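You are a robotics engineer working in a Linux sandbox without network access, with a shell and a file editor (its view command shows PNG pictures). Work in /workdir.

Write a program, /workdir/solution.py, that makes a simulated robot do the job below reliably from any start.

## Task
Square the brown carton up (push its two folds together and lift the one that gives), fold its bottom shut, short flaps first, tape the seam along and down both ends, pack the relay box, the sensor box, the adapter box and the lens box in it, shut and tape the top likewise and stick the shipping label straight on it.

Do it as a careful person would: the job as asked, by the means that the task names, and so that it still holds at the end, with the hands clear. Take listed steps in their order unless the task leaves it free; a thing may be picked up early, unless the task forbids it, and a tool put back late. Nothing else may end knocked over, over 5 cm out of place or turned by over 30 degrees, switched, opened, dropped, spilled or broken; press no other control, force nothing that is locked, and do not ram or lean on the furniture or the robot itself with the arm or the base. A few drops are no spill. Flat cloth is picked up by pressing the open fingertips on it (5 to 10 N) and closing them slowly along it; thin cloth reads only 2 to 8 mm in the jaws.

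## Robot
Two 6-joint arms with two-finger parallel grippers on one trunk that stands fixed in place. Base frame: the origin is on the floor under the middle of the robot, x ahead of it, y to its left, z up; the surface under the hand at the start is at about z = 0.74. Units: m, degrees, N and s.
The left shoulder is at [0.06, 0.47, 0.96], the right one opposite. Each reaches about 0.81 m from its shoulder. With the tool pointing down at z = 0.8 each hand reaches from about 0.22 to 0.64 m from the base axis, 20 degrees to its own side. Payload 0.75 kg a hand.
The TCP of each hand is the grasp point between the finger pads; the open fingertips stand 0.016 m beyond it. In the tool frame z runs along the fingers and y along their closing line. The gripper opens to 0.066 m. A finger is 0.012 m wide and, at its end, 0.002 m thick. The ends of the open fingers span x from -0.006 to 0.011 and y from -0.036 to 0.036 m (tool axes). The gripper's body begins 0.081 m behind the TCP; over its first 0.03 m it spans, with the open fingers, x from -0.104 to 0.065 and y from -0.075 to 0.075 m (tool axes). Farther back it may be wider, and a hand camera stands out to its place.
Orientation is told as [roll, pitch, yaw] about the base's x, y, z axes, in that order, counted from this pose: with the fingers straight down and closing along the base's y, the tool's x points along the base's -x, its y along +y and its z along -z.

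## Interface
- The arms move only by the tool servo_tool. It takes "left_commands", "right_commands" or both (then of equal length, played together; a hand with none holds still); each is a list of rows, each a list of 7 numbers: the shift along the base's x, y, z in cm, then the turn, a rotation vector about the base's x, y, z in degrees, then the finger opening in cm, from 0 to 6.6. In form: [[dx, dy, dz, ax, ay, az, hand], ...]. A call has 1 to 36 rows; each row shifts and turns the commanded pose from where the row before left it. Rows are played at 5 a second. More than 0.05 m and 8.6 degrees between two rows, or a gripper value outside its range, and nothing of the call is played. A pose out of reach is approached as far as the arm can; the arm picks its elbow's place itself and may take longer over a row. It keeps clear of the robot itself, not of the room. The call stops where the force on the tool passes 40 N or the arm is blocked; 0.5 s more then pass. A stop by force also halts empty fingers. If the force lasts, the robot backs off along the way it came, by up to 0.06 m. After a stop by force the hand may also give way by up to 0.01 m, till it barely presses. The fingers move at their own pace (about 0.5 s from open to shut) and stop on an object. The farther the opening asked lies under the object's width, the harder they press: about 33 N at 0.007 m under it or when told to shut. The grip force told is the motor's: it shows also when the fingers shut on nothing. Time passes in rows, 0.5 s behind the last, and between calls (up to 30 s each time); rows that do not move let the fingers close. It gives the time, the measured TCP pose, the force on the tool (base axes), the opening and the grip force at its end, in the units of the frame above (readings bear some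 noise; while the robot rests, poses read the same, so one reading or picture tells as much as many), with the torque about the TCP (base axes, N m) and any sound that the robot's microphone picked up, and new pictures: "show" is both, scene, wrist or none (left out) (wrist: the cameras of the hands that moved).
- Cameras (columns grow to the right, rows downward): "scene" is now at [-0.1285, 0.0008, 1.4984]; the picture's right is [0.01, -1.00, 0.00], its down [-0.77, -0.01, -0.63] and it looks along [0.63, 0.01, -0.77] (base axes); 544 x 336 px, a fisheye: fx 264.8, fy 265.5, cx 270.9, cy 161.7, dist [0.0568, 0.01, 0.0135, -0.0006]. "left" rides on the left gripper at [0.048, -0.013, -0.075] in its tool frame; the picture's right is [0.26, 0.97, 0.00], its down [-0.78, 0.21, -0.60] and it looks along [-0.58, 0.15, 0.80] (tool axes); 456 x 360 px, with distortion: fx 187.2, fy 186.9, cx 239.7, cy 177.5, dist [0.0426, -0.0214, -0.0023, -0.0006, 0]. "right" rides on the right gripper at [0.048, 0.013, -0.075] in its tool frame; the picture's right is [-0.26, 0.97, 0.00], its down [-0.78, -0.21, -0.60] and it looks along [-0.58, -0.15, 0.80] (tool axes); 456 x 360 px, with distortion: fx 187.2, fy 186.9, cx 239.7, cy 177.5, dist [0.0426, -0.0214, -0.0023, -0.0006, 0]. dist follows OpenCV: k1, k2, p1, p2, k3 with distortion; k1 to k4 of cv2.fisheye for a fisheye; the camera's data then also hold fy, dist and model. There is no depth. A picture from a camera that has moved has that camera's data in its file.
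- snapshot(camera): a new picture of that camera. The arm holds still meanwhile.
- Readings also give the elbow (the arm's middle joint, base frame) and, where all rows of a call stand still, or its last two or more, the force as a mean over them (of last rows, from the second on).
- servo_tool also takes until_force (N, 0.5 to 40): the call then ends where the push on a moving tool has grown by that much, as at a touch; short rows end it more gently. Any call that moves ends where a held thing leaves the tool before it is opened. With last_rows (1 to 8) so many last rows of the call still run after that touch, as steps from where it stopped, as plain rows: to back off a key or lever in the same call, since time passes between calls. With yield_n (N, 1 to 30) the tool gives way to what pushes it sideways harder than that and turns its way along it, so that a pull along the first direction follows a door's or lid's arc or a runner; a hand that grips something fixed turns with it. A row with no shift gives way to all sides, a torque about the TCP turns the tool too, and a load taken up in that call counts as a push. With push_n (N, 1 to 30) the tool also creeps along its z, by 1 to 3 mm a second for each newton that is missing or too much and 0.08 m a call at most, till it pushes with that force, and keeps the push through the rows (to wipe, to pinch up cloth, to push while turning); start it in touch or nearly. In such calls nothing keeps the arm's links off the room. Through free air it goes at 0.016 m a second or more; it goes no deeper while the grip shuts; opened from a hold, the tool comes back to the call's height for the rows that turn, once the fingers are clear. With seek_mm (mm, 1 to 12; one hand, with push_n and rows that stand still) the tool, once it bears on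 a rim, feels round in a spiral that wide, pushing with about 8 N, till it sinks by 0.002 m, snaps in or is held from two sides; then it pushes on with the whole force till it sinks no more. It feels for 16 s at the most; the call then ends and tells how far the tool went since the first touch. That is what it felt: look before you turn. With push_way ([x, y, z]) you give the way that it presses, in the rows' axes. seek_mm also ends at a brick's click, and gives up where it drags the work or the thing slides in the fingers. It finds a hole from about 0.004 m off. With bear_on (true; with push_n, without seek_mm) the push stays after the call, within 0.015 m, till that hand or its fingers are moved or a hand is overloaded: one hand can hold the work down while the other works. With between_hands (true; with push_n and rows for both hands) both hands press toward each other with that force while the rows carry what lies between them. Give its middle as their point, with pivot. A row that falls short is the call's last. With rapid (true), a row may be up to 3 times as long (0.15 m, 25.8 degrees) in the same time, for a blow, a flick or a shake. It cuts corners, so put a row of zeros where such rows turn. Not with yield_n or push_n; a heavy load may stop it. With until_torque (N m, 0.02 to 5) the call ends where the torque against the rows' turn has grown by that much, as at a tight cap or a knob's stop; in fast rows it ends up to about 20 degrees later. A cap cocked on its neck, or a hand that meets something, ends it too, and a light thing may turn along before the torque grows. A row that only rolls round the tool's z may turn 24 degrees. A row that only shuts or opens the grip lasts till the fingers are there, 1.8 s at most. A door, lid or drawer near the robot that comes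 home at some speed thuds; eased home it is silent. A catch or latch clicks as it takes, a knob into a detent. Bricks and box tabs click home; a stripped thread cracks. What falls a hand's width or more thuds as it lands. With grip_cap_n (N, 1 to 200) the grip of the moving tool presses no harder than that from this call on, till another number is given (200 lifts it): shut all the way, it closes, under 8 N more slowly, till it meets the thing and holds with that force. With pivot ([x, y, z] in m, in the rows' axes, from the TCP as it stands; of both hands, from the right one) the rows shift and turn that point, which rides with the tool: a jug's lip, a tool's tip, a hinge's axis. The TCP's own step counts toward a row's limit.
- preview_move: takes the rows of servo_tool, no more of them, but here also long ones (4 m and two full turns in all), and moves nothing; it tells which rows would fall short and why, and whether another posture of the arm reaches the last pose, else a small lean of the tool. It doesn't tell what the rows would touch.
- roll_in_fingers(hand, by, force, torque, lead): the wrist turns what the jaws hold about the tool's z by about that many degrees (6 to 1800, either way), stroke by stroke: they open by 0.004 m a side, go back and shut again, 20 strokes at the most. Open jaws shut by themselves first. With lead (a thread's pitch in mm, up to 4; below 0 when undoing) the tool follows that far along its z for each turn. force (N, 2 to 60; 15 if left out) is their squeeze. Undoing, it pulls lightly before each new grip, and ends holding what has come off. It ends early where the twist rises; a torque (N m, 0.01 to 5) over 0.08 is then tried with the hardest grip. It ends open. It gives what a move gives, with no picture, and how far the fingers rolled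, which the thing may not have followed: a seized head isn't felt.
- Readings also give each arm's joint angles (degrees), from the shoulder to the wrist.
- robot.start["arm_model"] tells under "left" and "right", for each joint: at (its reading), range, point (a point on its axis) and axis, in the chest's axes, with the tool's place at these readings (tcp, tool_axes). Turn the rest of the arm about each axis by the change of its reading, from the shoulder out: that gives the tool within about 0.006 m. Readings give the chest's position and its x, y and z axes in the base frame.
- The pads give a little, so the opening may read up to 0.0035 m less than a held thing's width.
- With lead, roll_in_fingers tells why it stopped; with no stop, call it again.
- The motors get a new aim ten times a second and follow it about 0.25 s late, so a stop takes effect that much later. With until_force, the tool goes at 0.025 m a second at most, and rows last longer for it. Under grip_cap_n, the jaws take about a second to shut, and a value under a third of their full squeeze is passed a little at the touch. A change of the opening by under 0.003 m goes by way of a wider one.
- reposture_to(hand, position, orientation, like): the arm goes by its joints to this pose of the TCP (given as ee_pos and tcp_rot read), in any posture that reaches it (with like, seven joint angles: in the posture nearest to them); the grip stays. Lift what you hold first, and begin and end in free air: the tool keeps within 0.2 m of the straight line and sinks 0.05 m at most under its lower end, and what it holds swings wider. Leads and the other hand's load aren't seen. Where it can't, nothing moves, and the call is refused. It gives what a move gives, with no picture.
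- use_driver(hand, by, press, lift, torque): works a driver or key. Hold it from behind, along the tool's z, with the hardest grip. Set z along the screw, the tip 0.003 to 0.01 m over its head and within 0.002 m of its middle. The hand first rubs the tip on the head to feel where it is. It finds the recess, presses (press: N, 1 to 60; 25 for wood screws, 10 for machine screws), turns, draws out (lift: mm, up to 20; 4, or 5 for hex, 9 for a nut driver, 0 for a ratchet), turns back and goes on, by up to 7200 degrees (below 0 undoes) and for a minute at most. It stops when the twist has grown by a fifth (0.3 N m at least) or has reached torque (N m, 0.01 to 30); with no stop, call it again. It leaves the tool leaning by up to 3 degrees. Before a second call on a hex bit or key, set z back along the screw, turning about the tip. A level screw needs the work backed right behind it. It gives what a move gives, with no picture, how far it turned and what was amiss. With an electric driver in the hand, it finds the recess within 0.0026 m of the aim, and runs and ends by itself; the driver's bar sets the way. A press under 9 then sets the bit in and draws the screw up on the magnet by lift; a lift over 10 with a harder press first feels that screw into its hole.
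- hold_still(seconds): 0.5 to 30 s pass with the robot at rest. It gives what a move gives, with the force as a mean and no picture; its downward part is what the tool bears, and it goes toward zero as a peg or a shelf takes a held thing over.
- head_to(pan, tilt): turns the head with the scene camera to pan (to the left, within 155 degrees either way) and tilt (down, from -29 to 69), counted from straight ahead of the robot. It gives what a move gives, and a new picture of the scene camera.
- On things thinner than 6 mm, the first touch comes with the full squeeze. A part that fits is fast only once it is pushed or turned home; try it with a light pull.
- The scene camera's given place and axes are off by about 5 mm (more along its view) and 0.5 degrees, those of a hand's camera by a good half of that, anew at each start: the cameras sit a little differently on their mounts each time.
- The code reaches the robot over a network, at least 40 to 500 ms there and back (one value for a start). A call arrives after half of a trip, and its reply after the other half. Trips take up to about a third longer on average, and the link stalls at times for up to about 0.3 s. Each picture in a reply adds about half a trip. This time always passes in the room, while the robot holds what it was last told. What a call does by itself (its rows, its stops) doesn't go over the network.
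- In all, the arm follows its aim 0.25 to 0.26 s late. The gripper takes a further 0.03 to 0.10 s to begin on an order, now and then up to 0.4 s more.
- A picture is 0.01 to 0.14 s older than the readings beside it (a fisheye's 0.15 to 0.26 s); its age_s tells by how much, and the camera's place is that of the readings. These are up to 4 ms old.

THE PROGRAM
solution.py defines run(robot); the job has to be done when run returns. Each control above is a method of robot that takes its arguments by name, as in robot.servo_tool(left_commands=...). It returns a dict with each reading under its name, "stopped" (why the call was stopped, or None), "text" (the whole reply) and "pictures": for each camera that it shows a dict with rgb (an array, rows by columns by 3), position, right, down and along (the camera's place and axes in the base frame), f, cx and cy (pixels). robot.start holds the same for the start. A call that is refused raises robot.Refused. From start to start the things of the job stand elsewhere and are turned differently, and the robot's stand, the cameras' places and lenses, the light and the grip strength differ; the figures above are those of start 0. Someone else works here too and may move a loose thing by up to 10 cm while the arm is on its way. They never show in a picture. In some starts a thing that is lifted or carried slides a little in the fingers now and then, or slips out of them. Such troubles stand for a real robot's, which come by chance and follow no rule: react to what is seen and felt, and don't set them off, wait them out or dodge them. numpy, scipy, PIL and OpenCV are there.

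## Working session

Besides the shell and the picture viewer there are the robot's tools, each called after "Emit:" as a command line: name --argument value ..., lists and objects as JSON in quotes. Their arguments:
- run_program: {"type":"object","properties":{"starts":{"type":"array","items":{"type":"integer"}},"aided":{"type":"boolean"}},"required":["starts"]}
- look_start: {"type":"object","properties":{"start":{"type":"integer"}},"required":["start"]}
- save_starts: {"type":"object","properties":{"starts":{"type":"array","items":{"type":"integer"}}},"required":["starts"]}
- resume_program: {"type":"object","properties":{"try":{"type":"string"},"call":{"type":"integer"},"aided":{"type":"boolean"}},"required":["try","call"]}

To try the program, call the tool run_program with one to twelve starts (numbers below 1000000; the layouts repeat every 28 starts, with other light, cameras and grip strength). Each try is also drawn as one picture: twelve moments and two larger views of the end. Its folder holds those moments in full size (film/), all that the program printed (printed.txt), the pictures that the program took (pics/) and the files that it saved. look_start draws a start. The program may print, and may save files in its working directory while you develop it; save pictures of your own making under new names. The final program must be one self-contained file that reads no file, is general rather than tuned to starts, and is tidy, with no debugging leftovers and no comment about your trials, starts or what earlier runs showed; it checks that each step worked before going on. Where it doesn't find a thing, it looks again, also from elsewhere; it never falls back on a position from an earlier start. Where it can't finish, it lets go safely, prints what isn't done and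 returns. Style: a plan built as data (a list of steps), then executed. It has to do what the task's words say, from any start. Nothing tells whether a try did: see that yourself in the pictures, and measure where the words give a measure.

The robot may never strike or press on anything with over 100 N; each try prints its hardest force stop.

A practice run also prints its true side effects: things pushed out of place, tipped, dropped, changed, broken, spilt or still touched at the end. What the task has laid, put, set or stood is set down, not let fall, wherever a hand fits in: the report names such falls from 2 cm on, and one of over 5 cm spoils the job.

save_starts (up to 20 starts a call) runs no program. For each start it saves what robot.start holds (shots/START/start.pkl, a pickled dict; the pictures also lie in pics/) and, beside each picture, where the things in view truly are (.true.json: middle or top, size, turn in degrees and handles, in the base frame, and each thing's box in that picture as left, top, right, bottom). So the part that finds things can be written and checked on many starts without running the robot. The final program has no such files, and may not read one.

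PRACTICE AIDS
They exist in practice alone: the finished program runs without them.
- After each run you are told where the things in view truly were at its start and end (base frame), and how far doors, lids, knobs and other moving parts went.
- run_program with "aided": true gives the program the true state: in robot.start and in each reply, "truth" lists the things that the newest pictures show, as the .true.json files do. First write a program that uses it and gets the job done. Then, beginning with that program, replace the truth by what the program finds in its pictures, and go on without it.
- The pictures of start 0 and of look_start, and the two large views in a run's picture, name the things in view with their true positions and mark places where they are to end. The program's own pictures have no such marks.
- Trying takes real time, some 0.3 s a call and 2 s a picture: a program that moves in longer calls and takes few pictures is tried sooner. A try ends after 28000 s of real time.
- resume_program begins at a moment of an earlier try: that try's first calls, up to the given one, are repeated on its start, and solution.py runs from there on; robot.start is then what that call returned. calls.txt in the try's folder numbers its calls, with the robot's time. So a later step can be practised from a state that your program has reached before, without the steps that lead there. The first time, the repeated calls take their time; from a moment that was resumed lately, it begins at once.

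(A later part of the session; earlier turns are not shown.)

Emit:
run_program --starts '[170,171,172,187,188,189,190,191,192,193,194,195]'

```text
start 170: the program ran to its end; ended at 992 s after 430 calls; force stops 0; side effects: none; picture: runs/078_start170/film.png
truly, at the start (base frame, m): brown carton middle [0.378, 0.049, 0.742], turned -89.0 degrees; relay box middle [0.495, 0.197, 0.755], turned 2.0 degrees; brown carton inside top [0.333, 0.049, 0.818], turned -89.0 degrees; sensor box middle [0.336, 0.225, 0.756], turned 10.0 degrees; adapter box middle [0.61, 0.071, 0.757], turned -99.0 degrees; lens box middle [0.643, 0.177, 0.762], turned 2.0 degrees; shipping label middle [0.651, -0.126, 0.815], turned -72.0 degrees; brown carton left wall middle [0.377, 0.079, 0.748], turned to 2.0 degrees (shut 90.0, open 0.0); brown carton back wall middle [0.379, -0.101, 0.751], turned to 178.0 degrees (shut 90.0, open 0.0); brown carton left bottom flap middle [0.292, 0.078, 0.748], turned to 0.0 degrees (shut 90.0, open 0.0); brown carton back bottom flap middle [0.29, -0.102, 0.751], turned to 0.0 degrees (shut 90.0, open 0.0); brown carton left top flap middle [0.462, 0.08, 0.748], turned to 0.0 degrees (shut 90.0, open 0.0); brown carton front bottom flap middle [0.289, 0.048, 0.742], turned to 0.0 degrees (shut 90.0, open 0.0); brown carton back top flap middle [0.468, -0.1, 0.751], turned to 0.0 degrees (shut 90.0, open 0.0); brown carton front top flap middle [0.466, 0.05, 0.742], turned to 0.0 degrees (shut 90.0, open 0.0); red tape gun middle [0.418, -0.297, 0.769], turned 3.0 degrees
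truly, at the end (base frame, m): brown carton middle [0.408, 0.113, 0.792], turned -69.0 degrees; shipping label middle [0.317, 0.061, 0.845], turned 20.0 degrees; brown carton right top flap middle [0.361, 0.025, 0.839], turned to 90.0 degrees (shut 90.0, open 0.0); brown carton right wall middle [0.373, -0.011, 0.792], turned to 92.1 degrees (shut 90.0, open 0.0); brown carton back top flap middle [0.298, 0.078, 0.843], turned to 90.3 degrees (shut 90.0, open 0.0); brown carton front top flap middle [0.373, 0.1, 0.843], turned to 90.3 degrees (shut 90.0, open 0.0); brown carton back wall middle [0.263, 0.065, 0.792], turned to 87.9 degrees (shut 90.0, open 0.0); brown carton left top flap middle [0.31, 0.153, 0.839], turned to 90.0 degrees (shut 90.0, open 0.0); red tape gun middle [0.421, -0.299, 0.769], turned 4.0 degrees; brown carton left wall middle [0.298, 0.189, 0.792], turned to 92.1 degrees (shut 90.0, open 0.0); label feeder middle [0.676, -0.118, 0.777], turned -72.0 degrees
truly, parts that move: brown carton left wall turns from 90 (shut) to 0 (open) degrees: 2 at the start, 2 to 135 on the way, 92.1 at the end; brown carton back wall turns from 90 (shut) to 0 (open) degrees: 178 at the start, 45 to 178 on the way, 87.9 at the end; brown carton left bottom flap turns from 90 (shut) to 0 (open) degrees: 0 at the start, 0 to 140.8 on the way, 89.7 at the end; brown carton back bottom flap turns from 90 (shut) to 0 (open) degrees: 0 at the start, 0 to 90.3 on the way, 90 at the end; brown carton left top flap turns from 90 (shut) to 0 (open) degrees: 0 at the start, 0 to 117.5 on the way, 90 at the end; brown carton front bottom flap turns from 90 (shut) to 0 (open) degrees: 0 at the start, 0 to 90.3 on the way, 90 at the end; brown carton back top flap turns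 from 90 (shut) to 0 (open) degrees: 0 at the start, -60.2 to 90.3 on the way, 90.3 at the end; brown carton front top flap turns from 90 (shut) to 0 (open) degrees: 0 at the start, -66.9 to 90.3 on the way, 90.3 at the end
Step 1: calibrate the arms and cameras.
Step 2: find the things.
Step 3: make room for the carton.
Step 4: square the carton up.
Step 5: stand it bottom up.
Step 6: fold the short bottom flaps.
Step 7: fold the long bottom flaps.
Step 8: tape the bottom seam from one end.
Step 9: turn the carton a quarter round.
Step 10: turn it another quarter.
Step 11: tape the bottom seam from the other end.
Step 12: turn the carton upright.
Step 13: spread the long top flaps.
Step 14: pack the relay box.
Step 15: pack the sensor box.
Step 16: draw the lens box near.
Step 17: pack the adapter box.
Step 18: pack the lens box.
Step 19: set the carton straight.
Step 20: fold the short top flaps.
Step 21: fold the long top flaps.
Step 22: tape the top seam from one end.
Step 23: turn the carton a quarter round.
Step 24: turn it another quarter.
Step 25: tape the top seam from the other end.
Step 26: make room for the label.
Step 27: take the label.
Step 28: stick the label on.
Step 29: look at the label.
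Step 30: clear the hands.
The carton is packed, taped and labelled.

start 171: the program ran to its end; ended at 928 s after 417 calls; force stops 0; side effects: none; picture: runs/078_start171/film.png
truly, at the start (base frame, m): brown carton middle [0.435, 0.021, 0.742], turned -84.0 degrees; relay box middle [0.492, 0.213, 0.755], turned 8.0 degrees; brown carton inside top [0.391, 0.017, 0.818], turned -84.0 degrees; sensor box middle [0.328, 0.209, 0.756], turned 31.0 degrees; adapter box middle [0.617, 0.133, 0.757], turned -72.0 degrees; lens box middle [0.599, 0.224, 0.762], turned 1.0 degrees; shipping label middle [0.63, -0.112, 0.815], turned -79.0 degrees; brown carton back bottom flap middle [0.362, -0.137, 0.751], turned to 0.0 degrees (shut 90.0, open 0.0); brown carton front bottom flap middle [0.347, 0.012, 0.742], turned to 0.0 degrees (shut 90.0, open 0.0); brown carton back wall middle [0.45, -0.128, 0.751], turned to 178.0 degrees (shut 90.0, open 0.0); brown carton left bottom flap middle [0.348, 0.043, 0.748], turned to 0.0 degrees (shut 90.0, open 0.0); brown carton left wall middle [0.432, 0.051, 0.748], turned to 2.0 degrees (shut 90.0, open 0.0); brown carton back top flap middle [0.538, -0.12, 0.751], turned to 0.0 degrees (shut 90.0, open 0.0); brown carton front top flap middle [0.524, 0.03, 0.742], turned to 0.0 degrees (shut 90.0, open 0.0); brown carton left top flap middle [0.517, 0.059, 0.748], turned to 0.0 degrees (shut 90.0, open 0.0); red tape gun middle [0.479, -0.299, 0.769], turned 9.0 degrees
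truly, at the end (base frame, m): brown carton middle [0.397, 0.109, 0.792], turned -71.0 degrees; shipping label middle [0.303, 0.057, 0.845], turned 18.0 degrees; brown carton right top flap middle [0.346, 0.023, 0.839], turned to 90.0 degrees (shut 90.0, open 0.0); brown carton right wall middle [0.357, -0.014, 0.792], turned to 92.1 degrees (shut 90.0, open 0.0); brown carton back top flap middle [0.285, 0.078, 0.843], turned to 90.3 degrees (shut 90.0, open 0.0); brown carton front top flap middle [0.36, 0.097, 0.843], turned to 90.3 degrees (shut 90.0, open 0.0); brown carton back wall middle [0.249, 0.065, 0.792], turned to 87.9 degrees (shut 90.0, open 0.0); brown carton left top flap middle [0.3, 0.152, 0.839], turned to 90.0 degrees (shut 90.0, open 0.0); brown carton left wall middle [0.289, 0.189, 0.792], turned to 92.1 degrees (shut 90.0, open 0.0); red tape gun middle [0.477, -0.302, 0.769], turned 9.0 degrees; label feeder middle [0.656, -0.107, 0.777], turned -79.0 degrees
truly, parts that move: brown carton back bottom flap turns from 90 (shut) to 0 (open) degrees: 0 at the start, -0.2 to 90.3 on the way, 90 at the end; brown carton front bottom flap turns from 90 (shut) to 0 (open) degrees: 0 at the start, 0 to 90.3 on the way, 90 at the end; brown carton back wall turns from 90 (shut) to 0 (open) degrees: 178 at the start, 45 to 178 on the way, 87.9 at the end; brown carton left bottom flap turns from 90 (shut) to 0 (open) degrees: 0 at the start, 0 to 136.7 on the way, 89.7 at the end; brown carton left wall turns from 90 (shut) to 0 (open) degrees: 2 at the start, 2 to 135 on the way, 92.1 at the end; brown carton back top flap turns from 90 (shut) to 0 (open) degrees: 0 at the start, -63.1 to 90.3 on the way, 90.3 at the end; brown carton front top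 flap turns from 90 (shut) to 0 (open) degrees: 0 at the start, -63.9 to 90.3 on the way, 90.3 at the end; brown carton left top flap turns from 90 (shut) to 0 (open) degrees: 0 at the start, 0 to 119.2 on the way, 90 at the end
Step 1: calibrate the arms and cameras.
Step 2: find the things.
Step 3: make room for the carton.
Step 4: square the carton up.
Step 5: stand it bottom up.
Step 6: fold the short bottom flaps.
Step 7: fold the long bottom flaps.
Step 8: tape the bottom seam from one end.
Step 9: turn the carton a quarter round.
Step 10: turn it another quarter.
Step 11: tape the bottom seam from the other end.
Step 12: turn the carton upright.
Step 13: spread the long top flaps.
Step 14: pack the relay box.
Step 15: pack the sensor box.
Step 16: draw the lens box near.
Step 17: pack the adapter box.
Step 18: pack the lens box.
Step 19: set the carton straight.
Step 20: fold the short top flaps.
Step 21: fold the long top flaps.
Step 22: tape the top seam from one end.
Step 23: turn the carton a quarter round.
Step 24: turn it another quarter.
Step 25: tape the top seam from the other end.
Step 26: make room for the label.
Step 27: take the label.
Step 28: stick the label on.
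Step 29: look at the label.
Step 30: clear the hands.
The carton is packed, taped and labelled.

start 172: the program ran to its end; ended at 1016 s after 469 calls; force stops 0; side effects: none; picture: runs/078_start172/film.png
truly, at the start (base frame, m): brown carton middle [0.345, 0.023, 0.742], turned -81.0 degrees; relay box middle [0.482, 0.182, 0.755], turned 3.0 degrees; brown carton inside top [0.301, 0.016, 0.818], turned -81.0 degrees; sensor box middle [0.356, 0.232, 0.756], turned 0.0 degrees; adapter box middle [0.606, 0.094, 0.757], turned -72.0 degrees; lens box middle [0.643, 0.211, 0.762], turned 10.0 degrees; shipping label middle [0.659, -0.119, 0.815], turned -70.0 degrees; brown carton back wall middle [0.368, -0.125, 0.751], turned to 178.0 degrees (shut 90.0, open 0.0); brown carton back bottom flap middle [0.28, -0.139, 0.751], turned to 0.0 degrees (shut 90.0, open 0.0); brown carton back top flap middle [0.456, -0.112, 0.751], turned to 0.0 degrees (shut 90.0, open 0.0); brown carton front bottom flap middle [0.257, 0.009, 0.742], turned to 0.0 degrees (shut 90.0, open 0.0); brown carton left wall middle [0.341, 0.053, 0.748], turned to 2.0 degrees (shut 90.0, open 0.0); brown carton left bottom flap middle [0.257, 0.04, 0.748], turned to 0.0 degrees (shut 90.0, open 0.0); brown carton left top flap middle [0.425, 0.066, 0.748], turned to 0.0 degrees (shut 90.0, open 0.0); brown carton front top flap middle [0.433, 0.036, 0.742], turned to 0.0 degrees (shut 90.0, open 0.0); red tape gun middle [0.451, -0.302, 0.769], turned 9.0 degrees
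truly, at the end (base frame, m): brown carton middle [0.405, 0.115, 0.792], turned -70.0 degrees; shipping label middle [0.314, 0.067, 0.845], turned 20.0 degrees; brown carton right top flap middle [0.357, 0.027, 0.839], turned to 90.0 degrees (shut 90.0, open 0.0); brown carton right wall middle [0.368, -0.009, 0.792], turned to 92.1 degrees (shut 90.0, open 0.0); brown carton back top flap middle [0.295, 0.081, 0.843], turned to 90.3 degrees (shut 90.0, open 0.0); brown carton front top flap middle [0.369, 0.102, 0.843], turned to 90.3 degrees (shut 90.0, open 0.0); brown carton back wall middle [0.259, 0.068, 0.792], turned to 87.9 degrees (shut 90.0, open 0.0); brown carton left top flap middle [0.307, 0.155, 0.839], turned to 90.0 degrees (shut 90.0, open 0.0); brown carton left wall middle [0.296, 0.192, 0.792], turned to 92.1 degrees (shut 90.0, open 0.0); red tape gun middle [0.45, -0.304, 0.769], turned 10.0 degrees; label feeder middle [0.684, -0.11, 0.777], turned -70.0 degrees
truly, parts that move: brown carton back wall turns from 90 (shut) to 0 (open) degrees: 178 at the start, 45 to 178 on the way, 87.9 at the end; brown carton back bottom flap turns from 90 (shut) to 0 (open) degrees: 0 at the start, 0 to 90.3 on the way, 90 at the end; brown carton back top flap turns from 90 (shut) to 0 (open) degrees: 0 at the start, -59.1 to 90.3 on the way, 90.3 at the end; brown carton front bottom flap turns from 90 (shut) to 0 (open) degrees: 0 at the start, 0 to 90.3 on the way, 90 at the end; brown carton left wall turns from 90 (shut) to 0 (open) degrees: 2 at the start, 2 to 135 on the way, 92.1 at the end; brown carton left bottom flap turns from 90 (shut) to 0 (open) degrees: 0 at the start, 0 to 136.2 on the way, 89.7 at the end; brown carton left top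 flap turns from 90 (shut) to 0 (open) degrees: 0 at the start, 0 to 117.2 on the way, 90 at the end; brown carton front top flap turns from 90 (shut) to 0 (open) degrees: 0 at the start, -63.4 to 90.3 on the way, 90.3 at the end
Step 1: calibrate the arms and cameras.
Step 2: find the things.
Step 3: make room for the carton.
Step 4: square the carton up.
Step 5: stand it bottom up.
Step 6: fold the short bottom flaps.
Step 7: fold the long bottom flaps.
Step 8: tape the bottom seam from one end.
Step 9: turn the carton a quarter round.
Step 10: turn it another quarter.
Step 11: tape the bottom seam from the other end.
Trouble: the tape is not cut.
Trouble: the tape is not cut.
Step 12: turn the carton upright.
Step 13: spread the long top flaps.
Step 14: pack the relay box.
Step 15: pack the sensor box.
Step 16: draw the lens box near.
Step 17: pack the adapter box.
Step 18: pack the lens box.
Step 19: set the carton straight.
Step 20: fold the short top flaps.
Step 21: fold the long top flaps.
Step 22: tape the top seam from one end.
Step 23: turn the carton a quarter round.
Step 24: turn it another quarter.
Step 25: tape the top seam from the other end.
Step 26: make room for the label.
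Step 27: take the label.
Step 28: stick the label on.
Step 29: look at the label.
Step 30: clear the hands.
The carton is packed, taped and labelled.

start 187: the program ran to its end; ended at 973 s after 422 calls; force stops 0; side effects: none; picture: runs/078_start187/film.png
truly, at the start (base frame, m): brown carton middle [0.41, 0.03, 0.742], turned -90.0 degrees; relay box middle [0.47, 0.22, 0.755], turned 3.0 degrees; brown carton inside top [0.365, 0.03, 0.818], turned -90.0 degrees; sensor box middle [0.335, 0.22, 0.756], turned -2.0 degrees; adapter box middle [0.605, 0.08, 0.757], turned -86.0 degrees; lens box middle [0.595, 0.21, 0.762], turned -5.0 degrees; shipping label middle [0.635, -0.115, 0.815], turned -90.0 degrees; brown carton back bottom flap middle [0.321, -0.12, 0.751], turned to 0.0 degrees (shut 90.0, open 0.0); brown carton back wall middle [0.41, -0.12, 0.751], turned to 178.0 degrees (shut 90.0, open 0.0); brown carton front bottom flap middle [0.321, 0.03, 0.742], turned to 0.0 degrees (shut 90.0, open 0.0); brown carton back top flap middle [0.499, -0.12, 0.751], turned to 0.0 degrees (shut 90.0, open 0.0); brown carton left bottom flap middle [0.325, 0.06, 0.748], turned to 0.0 degrees (shut 90.0, open 0.0); brown carton left wall middle [0.41, 0.06, 0.748], turned to 2.0 degrees (shut 90.0, open 0.0); brown carton front top flap middle [0.499, 0.03, 0.742], turned to 0.0 degrees (shut 90.0, open 0.0); red tape gun middle [0.459, -0.313, 0.769], turned 5.0 degrees; brown carton left top flap middle [0.495, 0.06, 0.748], turned to 0.0 degrees (shut 90.0, open 0.0)
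truly, at the end (base frame, m): brown carton middle [0.394, 0.115, 0.792], turned -70.0 degrees; shipping label middle [0.298, 0.065, 0.845], turned 20.0 degrees; brown carton right top flap middle [0.345, 0.027, 0.839], turned to 90.0 degrees (shut 90.0, open 0.0); brown carton right wall middle [0.357, -0.009, 0.792], turned to 92.2 degrees (shut 90.0, open 0.0); brown carton back top flap middle [0.283, 0.081, 0.843], turned to 90.3 degrees (shut 90.0, open 0.0); brown carton front top flap middle [0.358, 0.102, 0.843], turned to 90.2 degrees (shut 90.0, open 0.0); brown carton back wall middle [0.247, 0.068, 0.792], turned to 87.8 degrees (shut 90.0, open 0.0); brown carton left top flap middle [0.295, 0.155, 0.839], turned to 90.0 degrees (shut 90.0, open 0.0); brown carton left wall middle [0.284, 0.192, 0.792], turned to 92.2 degrees (shut 90.0, open 0.0); red tape gun middle [0.455, -0.316, 0.769], turned 5.0 degrees; label feeder middle [0.661, -0.115, 0.777], turned -90.0 degrees
truly, parts that move: brown carton back bottom flap turns from 90 (shut) to 0 (open) degrees: 0 at the start, 0 to 90.3 on the way, 90 at the end; brown carton back wall turns from 90 (shut) to 0 (open) degrees: 178 at the start, 45 to 178 on the way, 87.8 at the end; brown carton front bottom flap turns from 90 (shut) to 0 (open) degrees: 0 at the start, 0 to 90.3 on the way, 90 at the end; brown carton back top flap turns from 90 (shut) to 0 (open) degrees: 0 at the start, -59.7 to 90.3 on the way, 90.3 at the end; brown carton left bottom flap turns from 90 (shut) to 0 (open) degrees: 0 at the start, 0 to 138.7 on the way, 89.7 at the end; brown carton left wall turns from 90 (shut) to 0 (open) degrees: 2 at the start, 2 to 135 on the way, 92.2 at the end; brown carton front top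 flap turns from 90 (shut) to 0 (open) degrees: 0 at the start, -66.9 to 90.3 on the way, 90.2 at the end; brown carton left top flap turns from 90 (shut) to 0 (open) degrees: 0 at the start, 0 to 117.8 on the way, 90 at the end
Step 1: calibrate the arms and cameras.
Step 2: find the things.
Step 3: make room for the carton.
Step 4: square the carton up.
Step 5: stand it bottom up.
Step 6: fold the short bottom flaps.
Step 7: fold the long bottom flaps.
Step 8: tape the bottom seam from one end.
Step 9: turn the carton a quarter round.
Step 10: turn it another quarter.
Step 11: tape the bottom seam from the other end.
Step 12: turn the carton upright.
Step 13: spread the long top flaps.
Step 14: pack the relay box.
Step 15: pack the sensor box.
Step 16: draw the lens box near.
Step 17: pack the adapter box.
Step 18: pack the lens box.
Step 19: set the carton straight.
Step 20: fold the short top flaps.
Step 21: fold the long top flaps.
Step 22: tape the top seam from one end.
Step 23: turn the carton a quarter round.
Step 24: turn it another quarter.
Step 25: tape the top seam from the other end.
Step 26: make room for the label.
Step 27: take the label.
Step 28: stick the label on.
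Step 29: look at the label.
Step 30: clear the hands.
The carton is packed, taped and labelled.

start 188: the program ran to its end; ended at 1023 s after 426 calls; force stops 0; side effects: none; picture: runs/078_start188/film.png
truly, at the start (base frame, m): brown carton middle [0.41, 0.03, 0.742], turned -90.0 degrees; relay box middle [0.47, 0.22, 0.755], turned 3.0 degrees; brown carton inside top [0.365, 0.03, 0.818], turned -90.0 degrees; sensor box middle [0.335, 0.22, 0.756], turned -2.0 degrees; adapter box middle [0.605, 0.08, 0.757], turned -86.0 degrees; lens box middle [0.595, 0.21, 0.762], turned -5.0 degrees; shipping label middle [0.635, -0.115, 0.815], turned -90.0 degrees; brown carton back bottom flap middle [0.321, -0.12, 0.751], turned to 0.0 degrees (shut 90.0, open 0.0); brown carton front bottom flap middle [0.321, 0.03, 0.742], turned to 0.0 degrees (shut 90.0, open 0.0); brown carton back wall middle [0.41, -0.12, 0.751], turned to 178.0 degrees (shut 90.0, open 0.0); brown carton left bottom flap middle [0.325, 0.06, 0.748], turned to 0.0 degrees (shut 90.0, open 0.0); brown carton left wall middle [0.41, 0.06, 0.748], turned to 2.0 degrees (shut 90.0, open 0.0); brown carton back top flap middle [0.499, -0.12, 0.751], turned to 0.0 degrees (shut 90.0, open 0.0); brown carton left top flap middle [0.495, 0.06, 0.748], turned to 0.0 degrees (shut 90.0, open 0.0); brown carton front top flap middle [0.499, 0.03, 0.742], turned to 0.0 degrees (shut 90.0, open 0.0); red tape gun middle [0.459, -0.313, 0.769], turned 5.0 degrees
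truly, at the end (base frame, m): brown carton middle [0.406, 0.11, 0.792], turned -70.0 degrees; shipping label middle [0.313, 0.058, 0.845], turned 20.0 degrees; brown carton right top flap middle [0.358, 0.022, 0.839], turned to 89.9 degrees (shut 90.0, open 0.0); brown carton right wall middle [0.369, -0.014, 0.792], turned to 92.2 degrees (shut 90.0, open 0.0); brown carton back top flap middle [0.295, 0.076, 0.843], turned to 90.3 degrees (shut 90.0, open 0.0); brown carton front top flap middle [0.37, 0.097, 0.843], turned to 90.2 degrees (shut 90.0, open 0.0); brown carton back wall middle [0.259, 0.063, 0.792], turned to 87.8 degrees (shut 90.0, open 0.0); brown carton left top flap middle [0.308, 0.15, 0.839], turned to 89.9 degrees (shut 90.0, open 0.0); brown carton left wall middle [0.296, 0.187, 0.792], turned to 92.2 degrees (shut 90.0, open 0.0); red tape gun middle [0.457, -0.313, 0.769], turned 4.0 degrees; label feeder middle [0.661, -0.115, 0.777], turned -90.0 degrees
truly, parts that move: brown carton back bottom flap turns from 90 (shut) to 0 (open) degrees: 0 at the start, 0 to 90.3 on the way, 90 at the end; brown carton front bottom flap turns from 90 (shut) to 0 (open) degrees: 0 at the start, 0 to 90.3 on the way, 90 at the end; brown carton back wall turns from 90 (shut) to 0 (open) degrees: 178 at the start, 45 to 178 on the way, 87.8 at the end; brown carton left bottom flap turns from 90 (shut) to 0 (open) degrees: 0 at the start, 0 to 132.6 on the way, 89.7 at the end; brown carton left wall turns from 90 (shut) to 0 (open) degrees: 2 at the start, 2 to 135 on the way, 92.2 at the end; brown carton back top flap turns from 90 (shut) to 0 (open) degrees: 0 at the start, -60.2 to 90.3 on the way, 90.3 at the end; brown carton left top flap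 turns from 90 (shut) to 0 (open) degrees: 0 at the start, 0 to 116.4 on the way, 89.9 at the end; brown carton front top flap turns from 90 (shut) to 0 (open) degrees: 0 at the start, -65.5 to 90.3 on the way, 90.2 at the end
Step 1: calibrate the arms and cameras.
Step 2: find the things.
Step 3: make room for the carton.
Step 4: square the carton up.
Step 5: stand it bottom up.
Step 6: fold the short bottom flaps.
Step 7: fold the long bottom flaps.
Step 8: tape the bottom seam from one end.
Step 9: turn the carton a quarter round.
Step 10: turn it another quarter.
Step 11: tape the bottom seam from the other end.
Step 12: turn the carton upright.
Step 13: spread the long top flaps.
Step 14: pack the relay box.
Step 15: pack the sensor box.
Step 16: draw the lens box near.
Step 17: pack the adapter box.
Step 18: pack the lens box.
Step 19: set the carton straight.
Step 20: fold the short top flaps.
Step 21: fold the long top flaps.
Step 22: tape the top seam from one end.
Step 23: turn the carton a quarter round.
Step 24: turn it another quarter.
Step 25: tape the top seam from the other end.
Step 26: make room for the label.
Step 27: take the label.
Step 28: stick the label on.
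Step 29: look at the label.
Step 30: clear the hands.
The carton is packed, taped and labelled.

start 189: the program ran to its end; ended at 989 s after 423 calls; force stops 0; side effects: none; picture: runs/078_start189/film.png
truly, at the start (base frame, m): brown carton middle [0.41, 0.03, 0.742], turned -90.0 degrees; relay box middle [0.47, 0.22, 0.755], turned 3.0 degrees; brown carton inside top [0.365, 0.03, 0.818], turned -90.0 degrees; sensor box middle [0.335, 0.22, 0.756], turned -2.0 degrees; adapter box middle [0.605, 0.08, 0.757], turned -86.0 degrees; lens box middle [0.595, 0.21, 0.762], turned -5.0 degrees; shipping label middle [0.635, -0.115, 0.815], turned -90.0 degrees; brown carton back bottom flap middle [0.321, -0.12, 0.751], turned to 0.0 degrees (shut 90.0, open 0.0); brown carton back wall middle [0.41, -0.12, 0.751], turned to 178.0 degrees (shut 90.0, open 0.0); brown carton front bottom flap middle [0.321, 0.03, 0.742], turned to 0.0 degrees (shut 90.0, open 0.0); brown carton left bottom flap middle [0.325, 0.06, 0.748], turned to 0.0 degrees (shut 90.0, open 0.0); brown carton left wall middle [0.41, 0.06, 0.748], turned to 2.0 degrees (shut 90.0, open 0.0); brown carton back top flap middle [0.499, -0.12, 0.751], turned to 0.0 degrees (shut 90.0, open 0.0); brown carton front top flap middle [0.499, 0.03, 0.742], turned to 0.0 degrees (shut 90.0, open 0.0); brown carton left top flap middle [0.495, 0.06, 0.748], turned to 0.0 degrees (shut 90.0, open 0.0); red tape gun middle [0.459, -0.313, 0.769], turned 5.0 degrees
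truly, at the end (base frame, m): brown carton middle [0.419, 0.11, 0.792], turned -71.0 degrees; shipping label middle [0.321, 0.058, 0.845], turned 19.0 degrees; brown carton right top flap middle [0.369, 0.024, 0.839], turned to 90.0 degrees (shut 90.0, open 0.0); brown carton right wall middle [0.379, -0.013, 0.792], turned to 92.1 degrees (shut 90.0, open 0.0); brown carton back top flap middle [0.308, 0.078, 0.843], turned to 90.3 degrees (shut 90.0, open 0.0); brown carton front top flap middle [0.383, 0.098, 0.843], turned to 90.3 degrees (shut 90.0, open 0.0); brown carton back wall middle [0.272, 0.066, 0.792], turned to 87.9 degrees (shut 90.0, open 0.0); brown carton left top flap middle [0.322, 0.153, 0.839], turned to 90.0 degrees (shut 90.0, open 0.0); brown carton left wall middle [0.311, 0.189, 0.792], turned to 92.1 degrees (shut 90.0, open 0.0); red tape gun middle [0.454, -0.319, 0.769], turned 5.0 degrees; label feeder middle [0.661, -0.115, 0.777], turned -90.0 degrees
truly, parts that move: brown carton back bottom flap turns from 90 (shut) to 0 (open) degrees: 0 at the start, 0 to 90.3 on the way, 90 at the end; brown carton back wall turns from 90 (shut) to 0 (open) degrees: 178 at the start, 45 to 178 on the way, 87.9 at the end; brown carton front bottom flap turns from 90 (shut) to 0 (open) degrees: 0 at the start, 0 to 90.3 on the way, 90 at the end; brown carton left bottom flap turns from 90 (shut) to 0 (open) degrees: 0 at the start, 0 to 139.5 on the way, 89.7 at the end; brown carton left wall turns from 90 (shut) to 0 (open) degrees: 2 at the start, 2 to 135 on the way, 92.1 at the end; brown carton back top flap turns from 90 (shut) to 0 (open) degrees: 0 at the start, -62.6 to 90.3 on the way, 90.3 at the end; brown carton front top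 flap turns from 90 (shut) to 0 (open) degrees: 0 at the start, -66.5 to 90.3 on the way, 90.3 at the end; brown carton left top flap turns from 90 (shut) to 0 (open) degrees: 0 at the start, 0 to 120.9 on the way, 90 at the end
Step 1: calibrate the arms and cameras.
Step 2: find the things.
Step 3: make room for the carton.
Step 4: square the carton up.
Step 5: stand it bottom up.
Step 6: fold the short bottom flaps.
Step 7: fold the long bottom flaps.
Step 8: tape the bottom seam from one end.
Step 9: turn the carton a quarter round.
Step 10: turn it another quarter.
Step 11: tape the bottom seam from the other end.
Step 12: turn the carton upright.
Step 13: spread the long top flaps.
Step 14: pack the relay box.
Step 15: pack the sensor box.
Step 16: draw the lens box near.
Step 17: pack the adapter box.
Step 18: pack the lens box.
Step 19: set the carton straight.
Step 20: fold the short top flaps.
Step 21: fold the long top flaps.
Step 22: tape the top seam from one end.
Step 23: turn the carton a quarter round.
Step 24: turn it another quarter.
Step 25: tape the top seam from the other end.
Step 26: make room for the label.
Step 27: take the label.
Step 28: stick the label on.
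Step 29: look at the label.
Step 30: clear the hands.
The carton is packed, taped and labelled.

start 190: the program ran to its end; ended at 983 s after 438 calls; force stops 1, the hardest at 46 N; side effects: none; picture: runs/078_start190/film.png
truly, at the start (base frame, m): brown carton middle [0.41, 0.03, 0.742], turned -90.0 degrees; relay box middle [0.47, 0.22, 0.755], turned 3.0 degrees; brown carton inside top [0.365, 0.03, 0.818], turned -90.0 degrees; sensor box middle [0.335, 0.22, 0.756], turned -2.0 degrees; adapter box middle [0.605, 0.08, 0.757], turned -86.0 degrees; lens box middle [0.595, 0.21, 0.762], turned -5.0 degrees; shipping label middle [0.635, -0.115, 0.815], turned -90.0 degrees; brown carton back bottom flap middle [0.321, -0.12, 0.751], turned to 0.0 degrees (shut 90.0, open 0.0); brown carton back wall middle [0.41, -0.12, 0.751], turned to 178.0 degrees (shut 90.0, open 0.0); brown carton front bottom flap middle [0.321, 0.03, 0.742], turned to 0.0 degrees (shut 90.0, open 0.0); brown carton back top flap middle [0.499, -0.12, 0.751], turned to 0.0 degrees (shut 90.0, open 0.0); brown carton left bottom flap middle [0.325, 0.06, 0.748], turned to 0.0 degrees (shut 90.0, open 0.0); brown carton left wall middle [0.41, 0.06, 0.748], turned to 2.0 degrees (shut 90.0, open 0.0); brown carton front top flap middle [0.499, 0.03, 0.742], turned to 0.0 degrees (shut 90.0, open 0.0); red tape gun middle [0.459, -0.313, 0.769], turned 5.0 degrees; brown carton left top flap middle [0.495, 0.06, 0.748], turned to 0.0 degrees (shut 90.0, open 0.0)
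truly, at the end (base frame, m): brown carton middle [0.403, 0.112, 0.792], turned -69.0 degrees; shipping label middle [0.316, 0.057, 0.845], turned 22.0 degrees; brown carton right top flap middle [0.357, 0.024, 0.839], turned to 90.0 degrees (shut 90.0, open 0.0); brown carton right wall middle [0.37, -0.012, 0.792], turned to 92.2 degrees (shut 90.0, open 0.0); brown carton back top flap middle [0.294, 0.076, 0.843], turned to 90.3 degrees (shut 90.0, open 0.0); brown carton front top flap middle [0.368, 0.098, 0.843], turned to 90.2 degrees (shut 90.0, open 0.0); brown carton back wall middle [0.258, 0.062, 0.792], turned to 87.8 degrees (shut 90.0, open 0.0); brown carton left top flap middle [0.304, 0.15, 0.839], turned to 90.0 degrees (shut 90.0, open 0.0); brown carton left wall middle [0.292, 0.186, 0.792], turned to 92.2 degrees (shut 90.0, open 0.0); red tape gun middle [0.459, -0.312, 0.769], turned 5.0 degrees; label feeder middle [0.661, -0.115, 0.777], turned -90.0 degrees
truly, parts that move: brown carton back bottom flap turns from 90 (shut) to 0 (open) degrees: 0 at the start, 0 to 90.3 on the way, 90 at the end; brown carton back wall turns from 90 (shut) to 0 (open) degrees: 178 at the start, 45 to 178 on the way, 87.8 at the end; brown carton front bottom flap turns from 90 (shut) to 0 (open) degrees: 0 at the start, 0 to 90.3 on the way, 90 at the end; brown carton back top flap turns from 90 (shut) to 0 (open) degrees: 0 at the start, -59.2 to 90.3 on the way, 90.3 at the end; brown carton left bottom flap turns from 90 (shut) to 0 (open) degrees: 0 at the start, 0 to 135.8 on the way, 89.7 at the end; brown carton left wall turns from 90 (shut) to 0 (open) degrees: 2 at the start, 2 to 135 on the way, 92.2 at the end; brown carton front top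 flap turns from 90 (shut) to 0 (open) degrees: 0 at the start, -71.9 to 90.3 on the way, 90.2 at the end; brown carton left top flap turns from 90 (shut) to 0 (open) degrees: 0 at the start, 0 to 124.4 on the way, 90 at the end
Step 1: calibrate the arms and cameras.
Step 2: find the things.
Step 3: make room for the carton.
Step 4: square the carton up.
Step 5: stand it bottom up.
Step 6: fold the short bottom flaps.
Step 7: fold the long bottom flaps.
Step 8: tape the bottom seam from one end.
Trouble: stopped in row 10 (right hand): the held thing left the tool.
Step 9: turn the carton a quarter round.
Step 10: turn it another quarter.
Step 11: tape the bottom seam from the other end.
Step 12: turn the carton upright.
Step 13: spread the long top flaps.
Step 14: pack the relay box.
Step 15: pack the sensor box.
Step 16: draw the lens box near.
Step 17: pack the adapter box.
Step 18: pack the lens box.
Step 19: set the carton straight.
Step 20: fold the short top flaps.
Step 21: fold the long top flaps.
Step 22: tape the top seam from one end.
Step 23: turn the carton a quarter round.
Step 24: turn it another quarter.
Step 25: tape the top seam from the other end.
Step 26: make room for the label.
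Step 27: take the label.
Step 28: stick the label on.
Step 29: look at the label.
Step 30: clear the hands.
The carton is packed, taped and labelled.

start 191: the program ran to its end; ended at 1166 s after 437 calls; force stops 0; side effects: none; picture: runs/078_start191/film.png
truly, at the start (base frame, m): brown carton middle [0.41, 0.03, 0.742], turned -90.0 degrees; relay box middle [0.47, 0.22, 0.755], turned 3.0 degrees; brown carton inside top [0.365, 0.03, 0.818], turned -90.0 degrees; sensor box middle [0.335, 0.22, 0.756], turned -2.0 degrees; adapter box middle [0.605, 0.08, 0.757], turned -86.0 degrees; lens box middle [0.595, 0.21, 0.762], turned -5.0 degrees; shipping label middle [0.635, -0.115, 0.815], turned -90.0 degrees; brown carton back bottom flap middle [0.321, -0.12, 0.751], turned to 0.0 degrees (shut 90.0, open 0.0); brown carton back wall middle [0.41, -0.12, 0.751], turned to 178.0 degrees (shut 90.0, open 0.0); brown carton front bottom flap middle [0.321, 0.03, 0.742], turned to 0.0 degrees (shut 90.0, open 0.0); brown carton left bottom flap middle [0.325, 0.06, 0.748], turned to 0.0 degrees (shut 90.0, open 0.0); brown carton left wall middle [0.41, 0.06, 0.748], turned to 2.0 degrees (shut 90.0, open 0.0); brown carton back top flap middle [0.499, -0.12, 0.751], turned to 0.0 degrees (shut 90.0, open 0.0); brown carton front top flap middle [0.499, 0.03, 0.742], turned to 0.0 degrees (shut 90.0, open 0.0); brown carton left top flap middle [0.495, 0.06, 0.748], turned to 0.0 degrees (shut 90.0, open 0.0); red tape gun middle [0.459, -0.313, 0.769], turned 5.0 degrees
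truly, at the end (base frame, m): brown carton middle [0.41, 0.111, 0.792], turned -72.0 degrees; shipping label middle [0.318, 0.061, 0.845], turned 17.0 degrees; brown carton right top flap middle [0.359, 0.025, 0.839], turned to 90.0 degrees (shut 90.0, open 0.0); brown carton right wall middle [0.369, -0.011, 0.792], turned to 92.2 degrees (shut 90.0, open 0.0); brown carton back top flap middle [0.298, 0.081, 0.843], turned to 90.3 degrees (shut 90.0, open 0.0); brown carton front top flap middle [0.373, 0.099, 0.843], turned to 90.2 degrees (shut 90.0, open 0.0); brown carton back wall middle [0.262, 0.069, 0.792], turned to 87.8 degrees (shut 90.0, open 0.0); brown carton left top flap middle [0.313, 0.155, 0.839], turned to 90.0 degrees (shut 90.0, open 0.0); brown carton left wall middle [0.302, 0.192, 0.792], turned to 92.2 degrees (shut 90.0, open 0.0); red tape gun middle [0.458, -0.315, 0.769], turned 5.0 degrees; label feeder middle [0.661, -0.115, 0.777], turned -90.0 degrees
truly, parts that move: brown carton back bottom flap turns from 90 (shut) to 0 (open) degrees: 0 at the start, 0 to 90.3 on the way, 90 at the end; brown carton back wall turns from 90 (shut) to 0 (open) degrees: 178 at the start, 45 to 178 on the way, 87.8 at the end; brown carton front bottom flap turns from 90 (shut) to 0 (open) degrees: 0 at the start, 0 to 90.3 on the way, 90 at the end; brown carton left bottom flap turns from 90 (shut) to 0 (open) degrees: 0 at the start, 0 to 138.3 on the way, 89.7 at the end; brown carton left wall turns from 90 (shut) to 0 (open) degrees: 2 at the start, 2 to 135 on the way, 92.2 at the end; brown carton back top flap turns from 90 (shut) to 0 (open) degrees: 0 at the start, -59.6 to 90.3 on the way, 90.3 at the end; brown carton front top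 flap turns from 90 (shut) to 0 (open) degrees: 0 at the start, -63.7 to 90.3 on the way, 90.2 at the end; brown carton left top flap turns from 90 (shut) to 0 (open) degrees: 0 at the start, 0 to 116.2 on the way, 90 at the end
Step 1: calibrate the arms and cameras.
Step 2: find the things.
Step 3: make room for the carton.
Step 4: square the carton up.
Step 5: stand it bottom up.
Step 6: fold the short bottom flaps.
Step 7: fold the long bottom flaps.
Step 8: tape the bottom seam from one end.
Step 9: turn the carton a quarter round.
Step 10: turn it another quarter.
Step 11: tape the bottom seam from the other end.
Step 12: turn the carton upright.
Step 13: spread the long top flaps.
Step 14: pack the relay box.
Step 15: pack the sensor box.
Trouble: stopped in row 7 (left hand): the held thing left the tool.
Step 16: draw the lens box near.
Step 17: pack the adapter box.
Step 18: pack the lens box.
Step 19: set the carton straight.
Step 20: fold the short top flaps.
Step 21: fold the long top flaps.
Step 22: tape the top seam from one end.
Step 23: turn the carton a quarter round.
Step 24: turn it another quarter.
Step 25: tape the top seam from the other end.
Step 26: make room for the label.
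Step 27: take the label.
Step 28: stick the label on.
Step 29: look at the label.
Step 30: clear the hands.
The carton is packed, taped and labelled.

start 192: the program ran to its end; ended at 935 s after 423 calls; force stops 0; side effects: none; picture: runs/078_start192/film.png
truly, at the start (base frame, m): brown carton middle [0.41, 0.03, 0.742], turned -90.0 degrees; relay box middle [0.47, 0.22, 0.755], turned 3.0 degrees; brown carton inside top [0.365, 0.03, 0.818], turned -90.0 degrees; sensor box middle [0.335, 0.22, 0.756], turned -2.0 degrees; adapter box middle [0.605, 0.08, 0.757], turned -86.0 degrees; lens box middle [0.595, 0.21, 0.762], turned -5.0 degrees; shipping label middle [0.635, -0.115, 0.815], turned -90.0 degrees; brown carton back bottom flap middle [0.321, -0.12, 0.751], turned to 0.0 degrees (shut 90.0, open 0.0); brown carton back wall middle [0.41, -0.12, 0.751], turned to 178.0 degrees (shut 90.0, open 0.0); brown carton front bottom flap middle [0.321, 0.03, 0.742], turned to 0.0 degrees (shut 90.0, open 0.0); brown carton left bottom flap middle [0.325, 0.06, 0.748], turned to 0.0 degrees (shut 90.0, open 0.0); brown carton back top flap middle [0.499, -0.12, 0.751], turned to 0.0 degrees (shut 90.0, open 0.0); brown carton left wall middle [0.41, 0.06, 0.748], turned to 2.0 degrees (shut 90.0, open 0.0); brown carton front top flap middle [0.499, 0.03, 0.742], turned to 0.0 degrees (shut 90.0, open 0.0); brown carton left top flap middle [0.495, 0.06, 0.748], turned to 0.0 degrees (shut 90.0, open 0.0); red tape gun middle [0.459, -0.313, 0.769], turned 5.0 degrees
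truly, at the end (base frame, m): brown carton middle [0.416, 0.112, 0.792], turned -71.0 degrees; shipping label middle [0.326, 0.055, 0.845], turned 19.0 degrees; brown carton right top flap middle [0.366, 0.025, 0.839], turned to 90.0 degrees (shut 90.0, open 0.0); brown carton right wall middle [0.377, -0.012, 0.792], turned to 92.1 degrees (shut 90.0, open 0.0); brown carton back top flap middle [0.305, 0.08, 0.843], turned to 90.3 degrees (shut 90.0, open 0.0); brown carton front top flap middle [0.38, 0.099, 0.843], turned to 90.3 degrees (shut 90.0, open 0.0); brown carton back wall middle [0.269, 0.067, 0.792], turned to 87.9 degrees (shut 90.0, open 0.0); brown carton left top flap middle [0.318, 0.154, 0.839], turned to 90.0 degrees (shut 90.0, open 0.0); brown carton left wall middle [0.307, 0.19, 0.792], turned to 92.1 degrees (shut 90.0, open 0.0); red tape gun middle [0.463, -0.317, 0.769], turned 4.0 degrees; label feeder middle [0.661, -0.115, 0.777], turned -90.0 degrees
truly, parts that move: brown carton back bottom flap turns from 90 (shut) to 0 (open) degrees: 0 at the start, -0.7 to 90.3 on the way, 90 at the end; brown carton back wall turns from 90 (shut) to 0 (open) degrees: 178 at the start, 45 to 178 on the way, 87.9 at the end; brown carton front bottom flap turns from 90 (shut) to 0 (open) degrees: 0 at the start, 0 to 90.3 on the way, 90 at the end; brown carton left bottom flap turns from 90 (shut) to 0 (open) degrees: 0 at the start, 0 to 136.8 on the way, 89.7 at the end; brown carton back top flap turns from 90 (shut) to 0 (open) degrees: 0 at the start, -61.7 to 90.3 on the way, 90.3 at the end; brown carton left wall turns from 90 (shut) to 0 (open) degrees: 2 at the start, 2 to 135 on the way, 92.1 at the end; brown carton front top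 flap turns from 90 (shut) to 0 (open) degrees: 0 at the start, -66 to 90.3 on the way, 90.3 at the end; brown carton left top flap turns from 90 (shut) to 0 (open) degrees: 0 at the start, 0 to 120.7 on the way, 90 at the end
Step 1: calibrate the arms and cameras.
Step 2: find the things.
Step 3: make room for the carton.
Step 4: square the carton up.
Step 5: stand it bottom up.
Step 6: fold the short bottom flaps.
Step 7: fold the long bottom flaps.
Step 8: tape the bottom seam from one end.
Step 9: turn the carton a quarter round.
Step 10: turn it another quarter.
Step 11: tape the bottom seam from the other end.
Step 12: turn the carton upright.
Step 13: spread the long top flaps.
Step 14: pack the relay box.
Step 15: pack the sensor box.
Step 16: draw the lens box near.
Step 17: pack the adapter box.
Step 18: pack the lens box.
Step 19: set the carton straight.
Step 20: fold the short top flaps.
Step 21: fold the long top flaps.
Step 22: tape the top seam from one end.
Step 23: turn the carton a quarter round.
Step 24: turn it another quarter.
Step 25: tape the top seam from the other end.
Step 26: make room for the label.
Step 27: take the label.
Step 28: stick the label on.
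Step 29: look at the label.
Step 30: clear the hands.
The carton is packed, taped and labelled.

start 193: the program ran to its end; ended at 1077 s after 427 calls; force stops 0; side effects: none; picture: runs/078_start193/film.png
truly, at the start (base frame, m): brown carton middle [0.41, 0.03, 0.742], turned -90.0 degrees; relay box middle [0.47, 0.22, 0.755], turned 3.0 degrees; brown carton inside top [0.365, 0.03, 0.818], turned -90.0 degrees; sensor box middle [0.335, 0.22, 0.756], turned -2.0 degrees; adapter box middle [0.605, 0.08, 0.757], turned -86.0 degrees; lens box middle [0.595, 0.21, 0.762], turned -5.0 degrees; shipping label middle [0.635, -0.115, 0.815], turned -90.0 degrees; brown carton back bottom flap middle [0.321, -0.12, 0.751], turned to 0.0 degrees (shut 90.0, open 0.0); brown carton back wall middle [0.41, -0.12, 0.751], turned to 178.0 degrees (shut 90.0, open 0.0); brown carton front bottom flap middle [0.321, 0.03, 0.742], turned to 0.0 degrees (shut 90.0, open 0.0); brown carton left bottom flap middle [0.325, 0.06, 0.748], turned to 0.0 degrees (shut 90.0, open 0.0); brown carton left wall middle [0.41, 0.06, 0.748], turned to 2.0 degrees (shut 90.0, open 0.0); brown carton back top flap middle [0.499, -0.12, 0.751], turned to 0.0 degrees (shut 90.0, open 0.0); brown carton front top flap middle [0.499, 0.03, 0.742], turned to 0.0 degrees (shut 90.0, open 0.0); brown carton left top flap middle [0.495, 0.06, 0.748], turned to 0.0 degrees (shut 90.0, open 0.0); red tape gun middle [0.459, -0.313, 0.769], turned 5.0 degrees
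truly, at the end (base frame, m): brown carton middle [0.416, 0.109, 0.792], turned -72.0 degrees; shipping label middle [0.321, 0.061, 0.845], turned 18.0 degrees; brown carton right top flap middle [0.365, 0.023, 0.839], turned to 90.0 degrees (shut 90.0, open 0.0); brown carton right wall middle [0.375, -0.014, 0.792], turned to 92.2 degrees (shut 90.0, open 0.0); brown carton back top flap middle [0.304, 0.079, 0.843], turned to 90.3 degrees (shut 90.0, open 0.0); brown carton front top flap middle [0.38, 0.097, 0.843], turned to 90.3 degrees (shut 90.0, open 0.0); brown carton back wall middle [0.268, 0.067, 0.792], turned to 87.8 degrees (shut 90.0, open 0.0); brown carton left top flap middle [0.319, 0.153, 0.839], turned to 90.0 degrees (shut 90.0, open 0.0); brown carton left wall middle [0.309, 0.189, 0.792], turned to 92.2 degrees (shut 90.0, open 0.0); red tape gun middle [0.459, -0.316, 0.769], turned 5.0 degrees; label feeder middle [0.661, -0.115, 0.777], turned -90.0 degrees
truly, parts that move: brown carton back bottom flap turns from 90 (shut) to 0 (open) degrees: 0 at the start, 0 to 90.3 on the way, 90 at the end; brown carton back wall turns from 90 (shut) to 0 (open) degrees: 178 at the start, 45 to 178 on the way, 87.8 at the end; brown carton front bottom flap turns from 90 (shut) to 0 (open) degrees: 0 at the start, 0 to 90.3 on the way, 90 at the end; brown carton left bottom flap turns from 90 (shut) to 0 (open) degrees: 0 at the start, 0 to 137.1 on the way, 89.7 at the end; brown carton left wall turns from 90 (shut) to 0 (open) degrees: 2 at the start, 2 to 135 on the way, 92.2 at the end; brown carton back top flap turns from 90 (shut) to 0 (open) degrees: 0 at the start, -57.7 to 90.3 on the way, 90.3 at the end; brown carton front top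 flap turns from 90 (shut) to 0 (open) degrees: 0 at the start, -60.7 to 90.3 on the way, 90.3 at the end; brown carton left top flap turns from 90 (shut) to 0 (open) degrees: 0 at the start, 0 to 115.1 on the way, 90 at the end
Step 1: calibrate the arms and cameras.
Step 2: find the things.
Step 3: make room for the carton.
Step 4: square the carton up.
Step 5: stand it bottom up.
Step 6: fold the short bottom flaps.
Step 7: fold the long bottom flaps.
Step 8: tape the bottom seam from one end.
Step 9: turn the carton a quarter round.
Step 10: turn it another quarter.
Step 11: tape the bottom seam from the other end.
Step 12: turn the carton upright.
Step 13: spread the long top flaps.
Step 14: pack the relay box.
Trouble: the relay box is not in the carton.
Step 15: pack the sensor box.
Step 16: draw the lens box near.
Step 17: pack the adapter box.
Step 18: pack the lens box.
Step 19: set the carton straight.
Step 20: fold the short top flaps.
Step 21: fold the long top flaps.
Step 22: tape the top seam from one end.
Step 23: turn the carton a quarter round.
Step 24: turn it another quarter.
Step 25: tape the top seam from the other end.
Step 26: make room for the label.
Step 27: take the label.
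Step 28: stick the label on.
Step 29: look at the label.
Step 30: clear the hands.
The carton is packed, taped and labelled.

start 194: the program ran to its end; ended at 1008 s after 423 calls; force stops 0; side effects: none; picture: runs/078_start194/film.png
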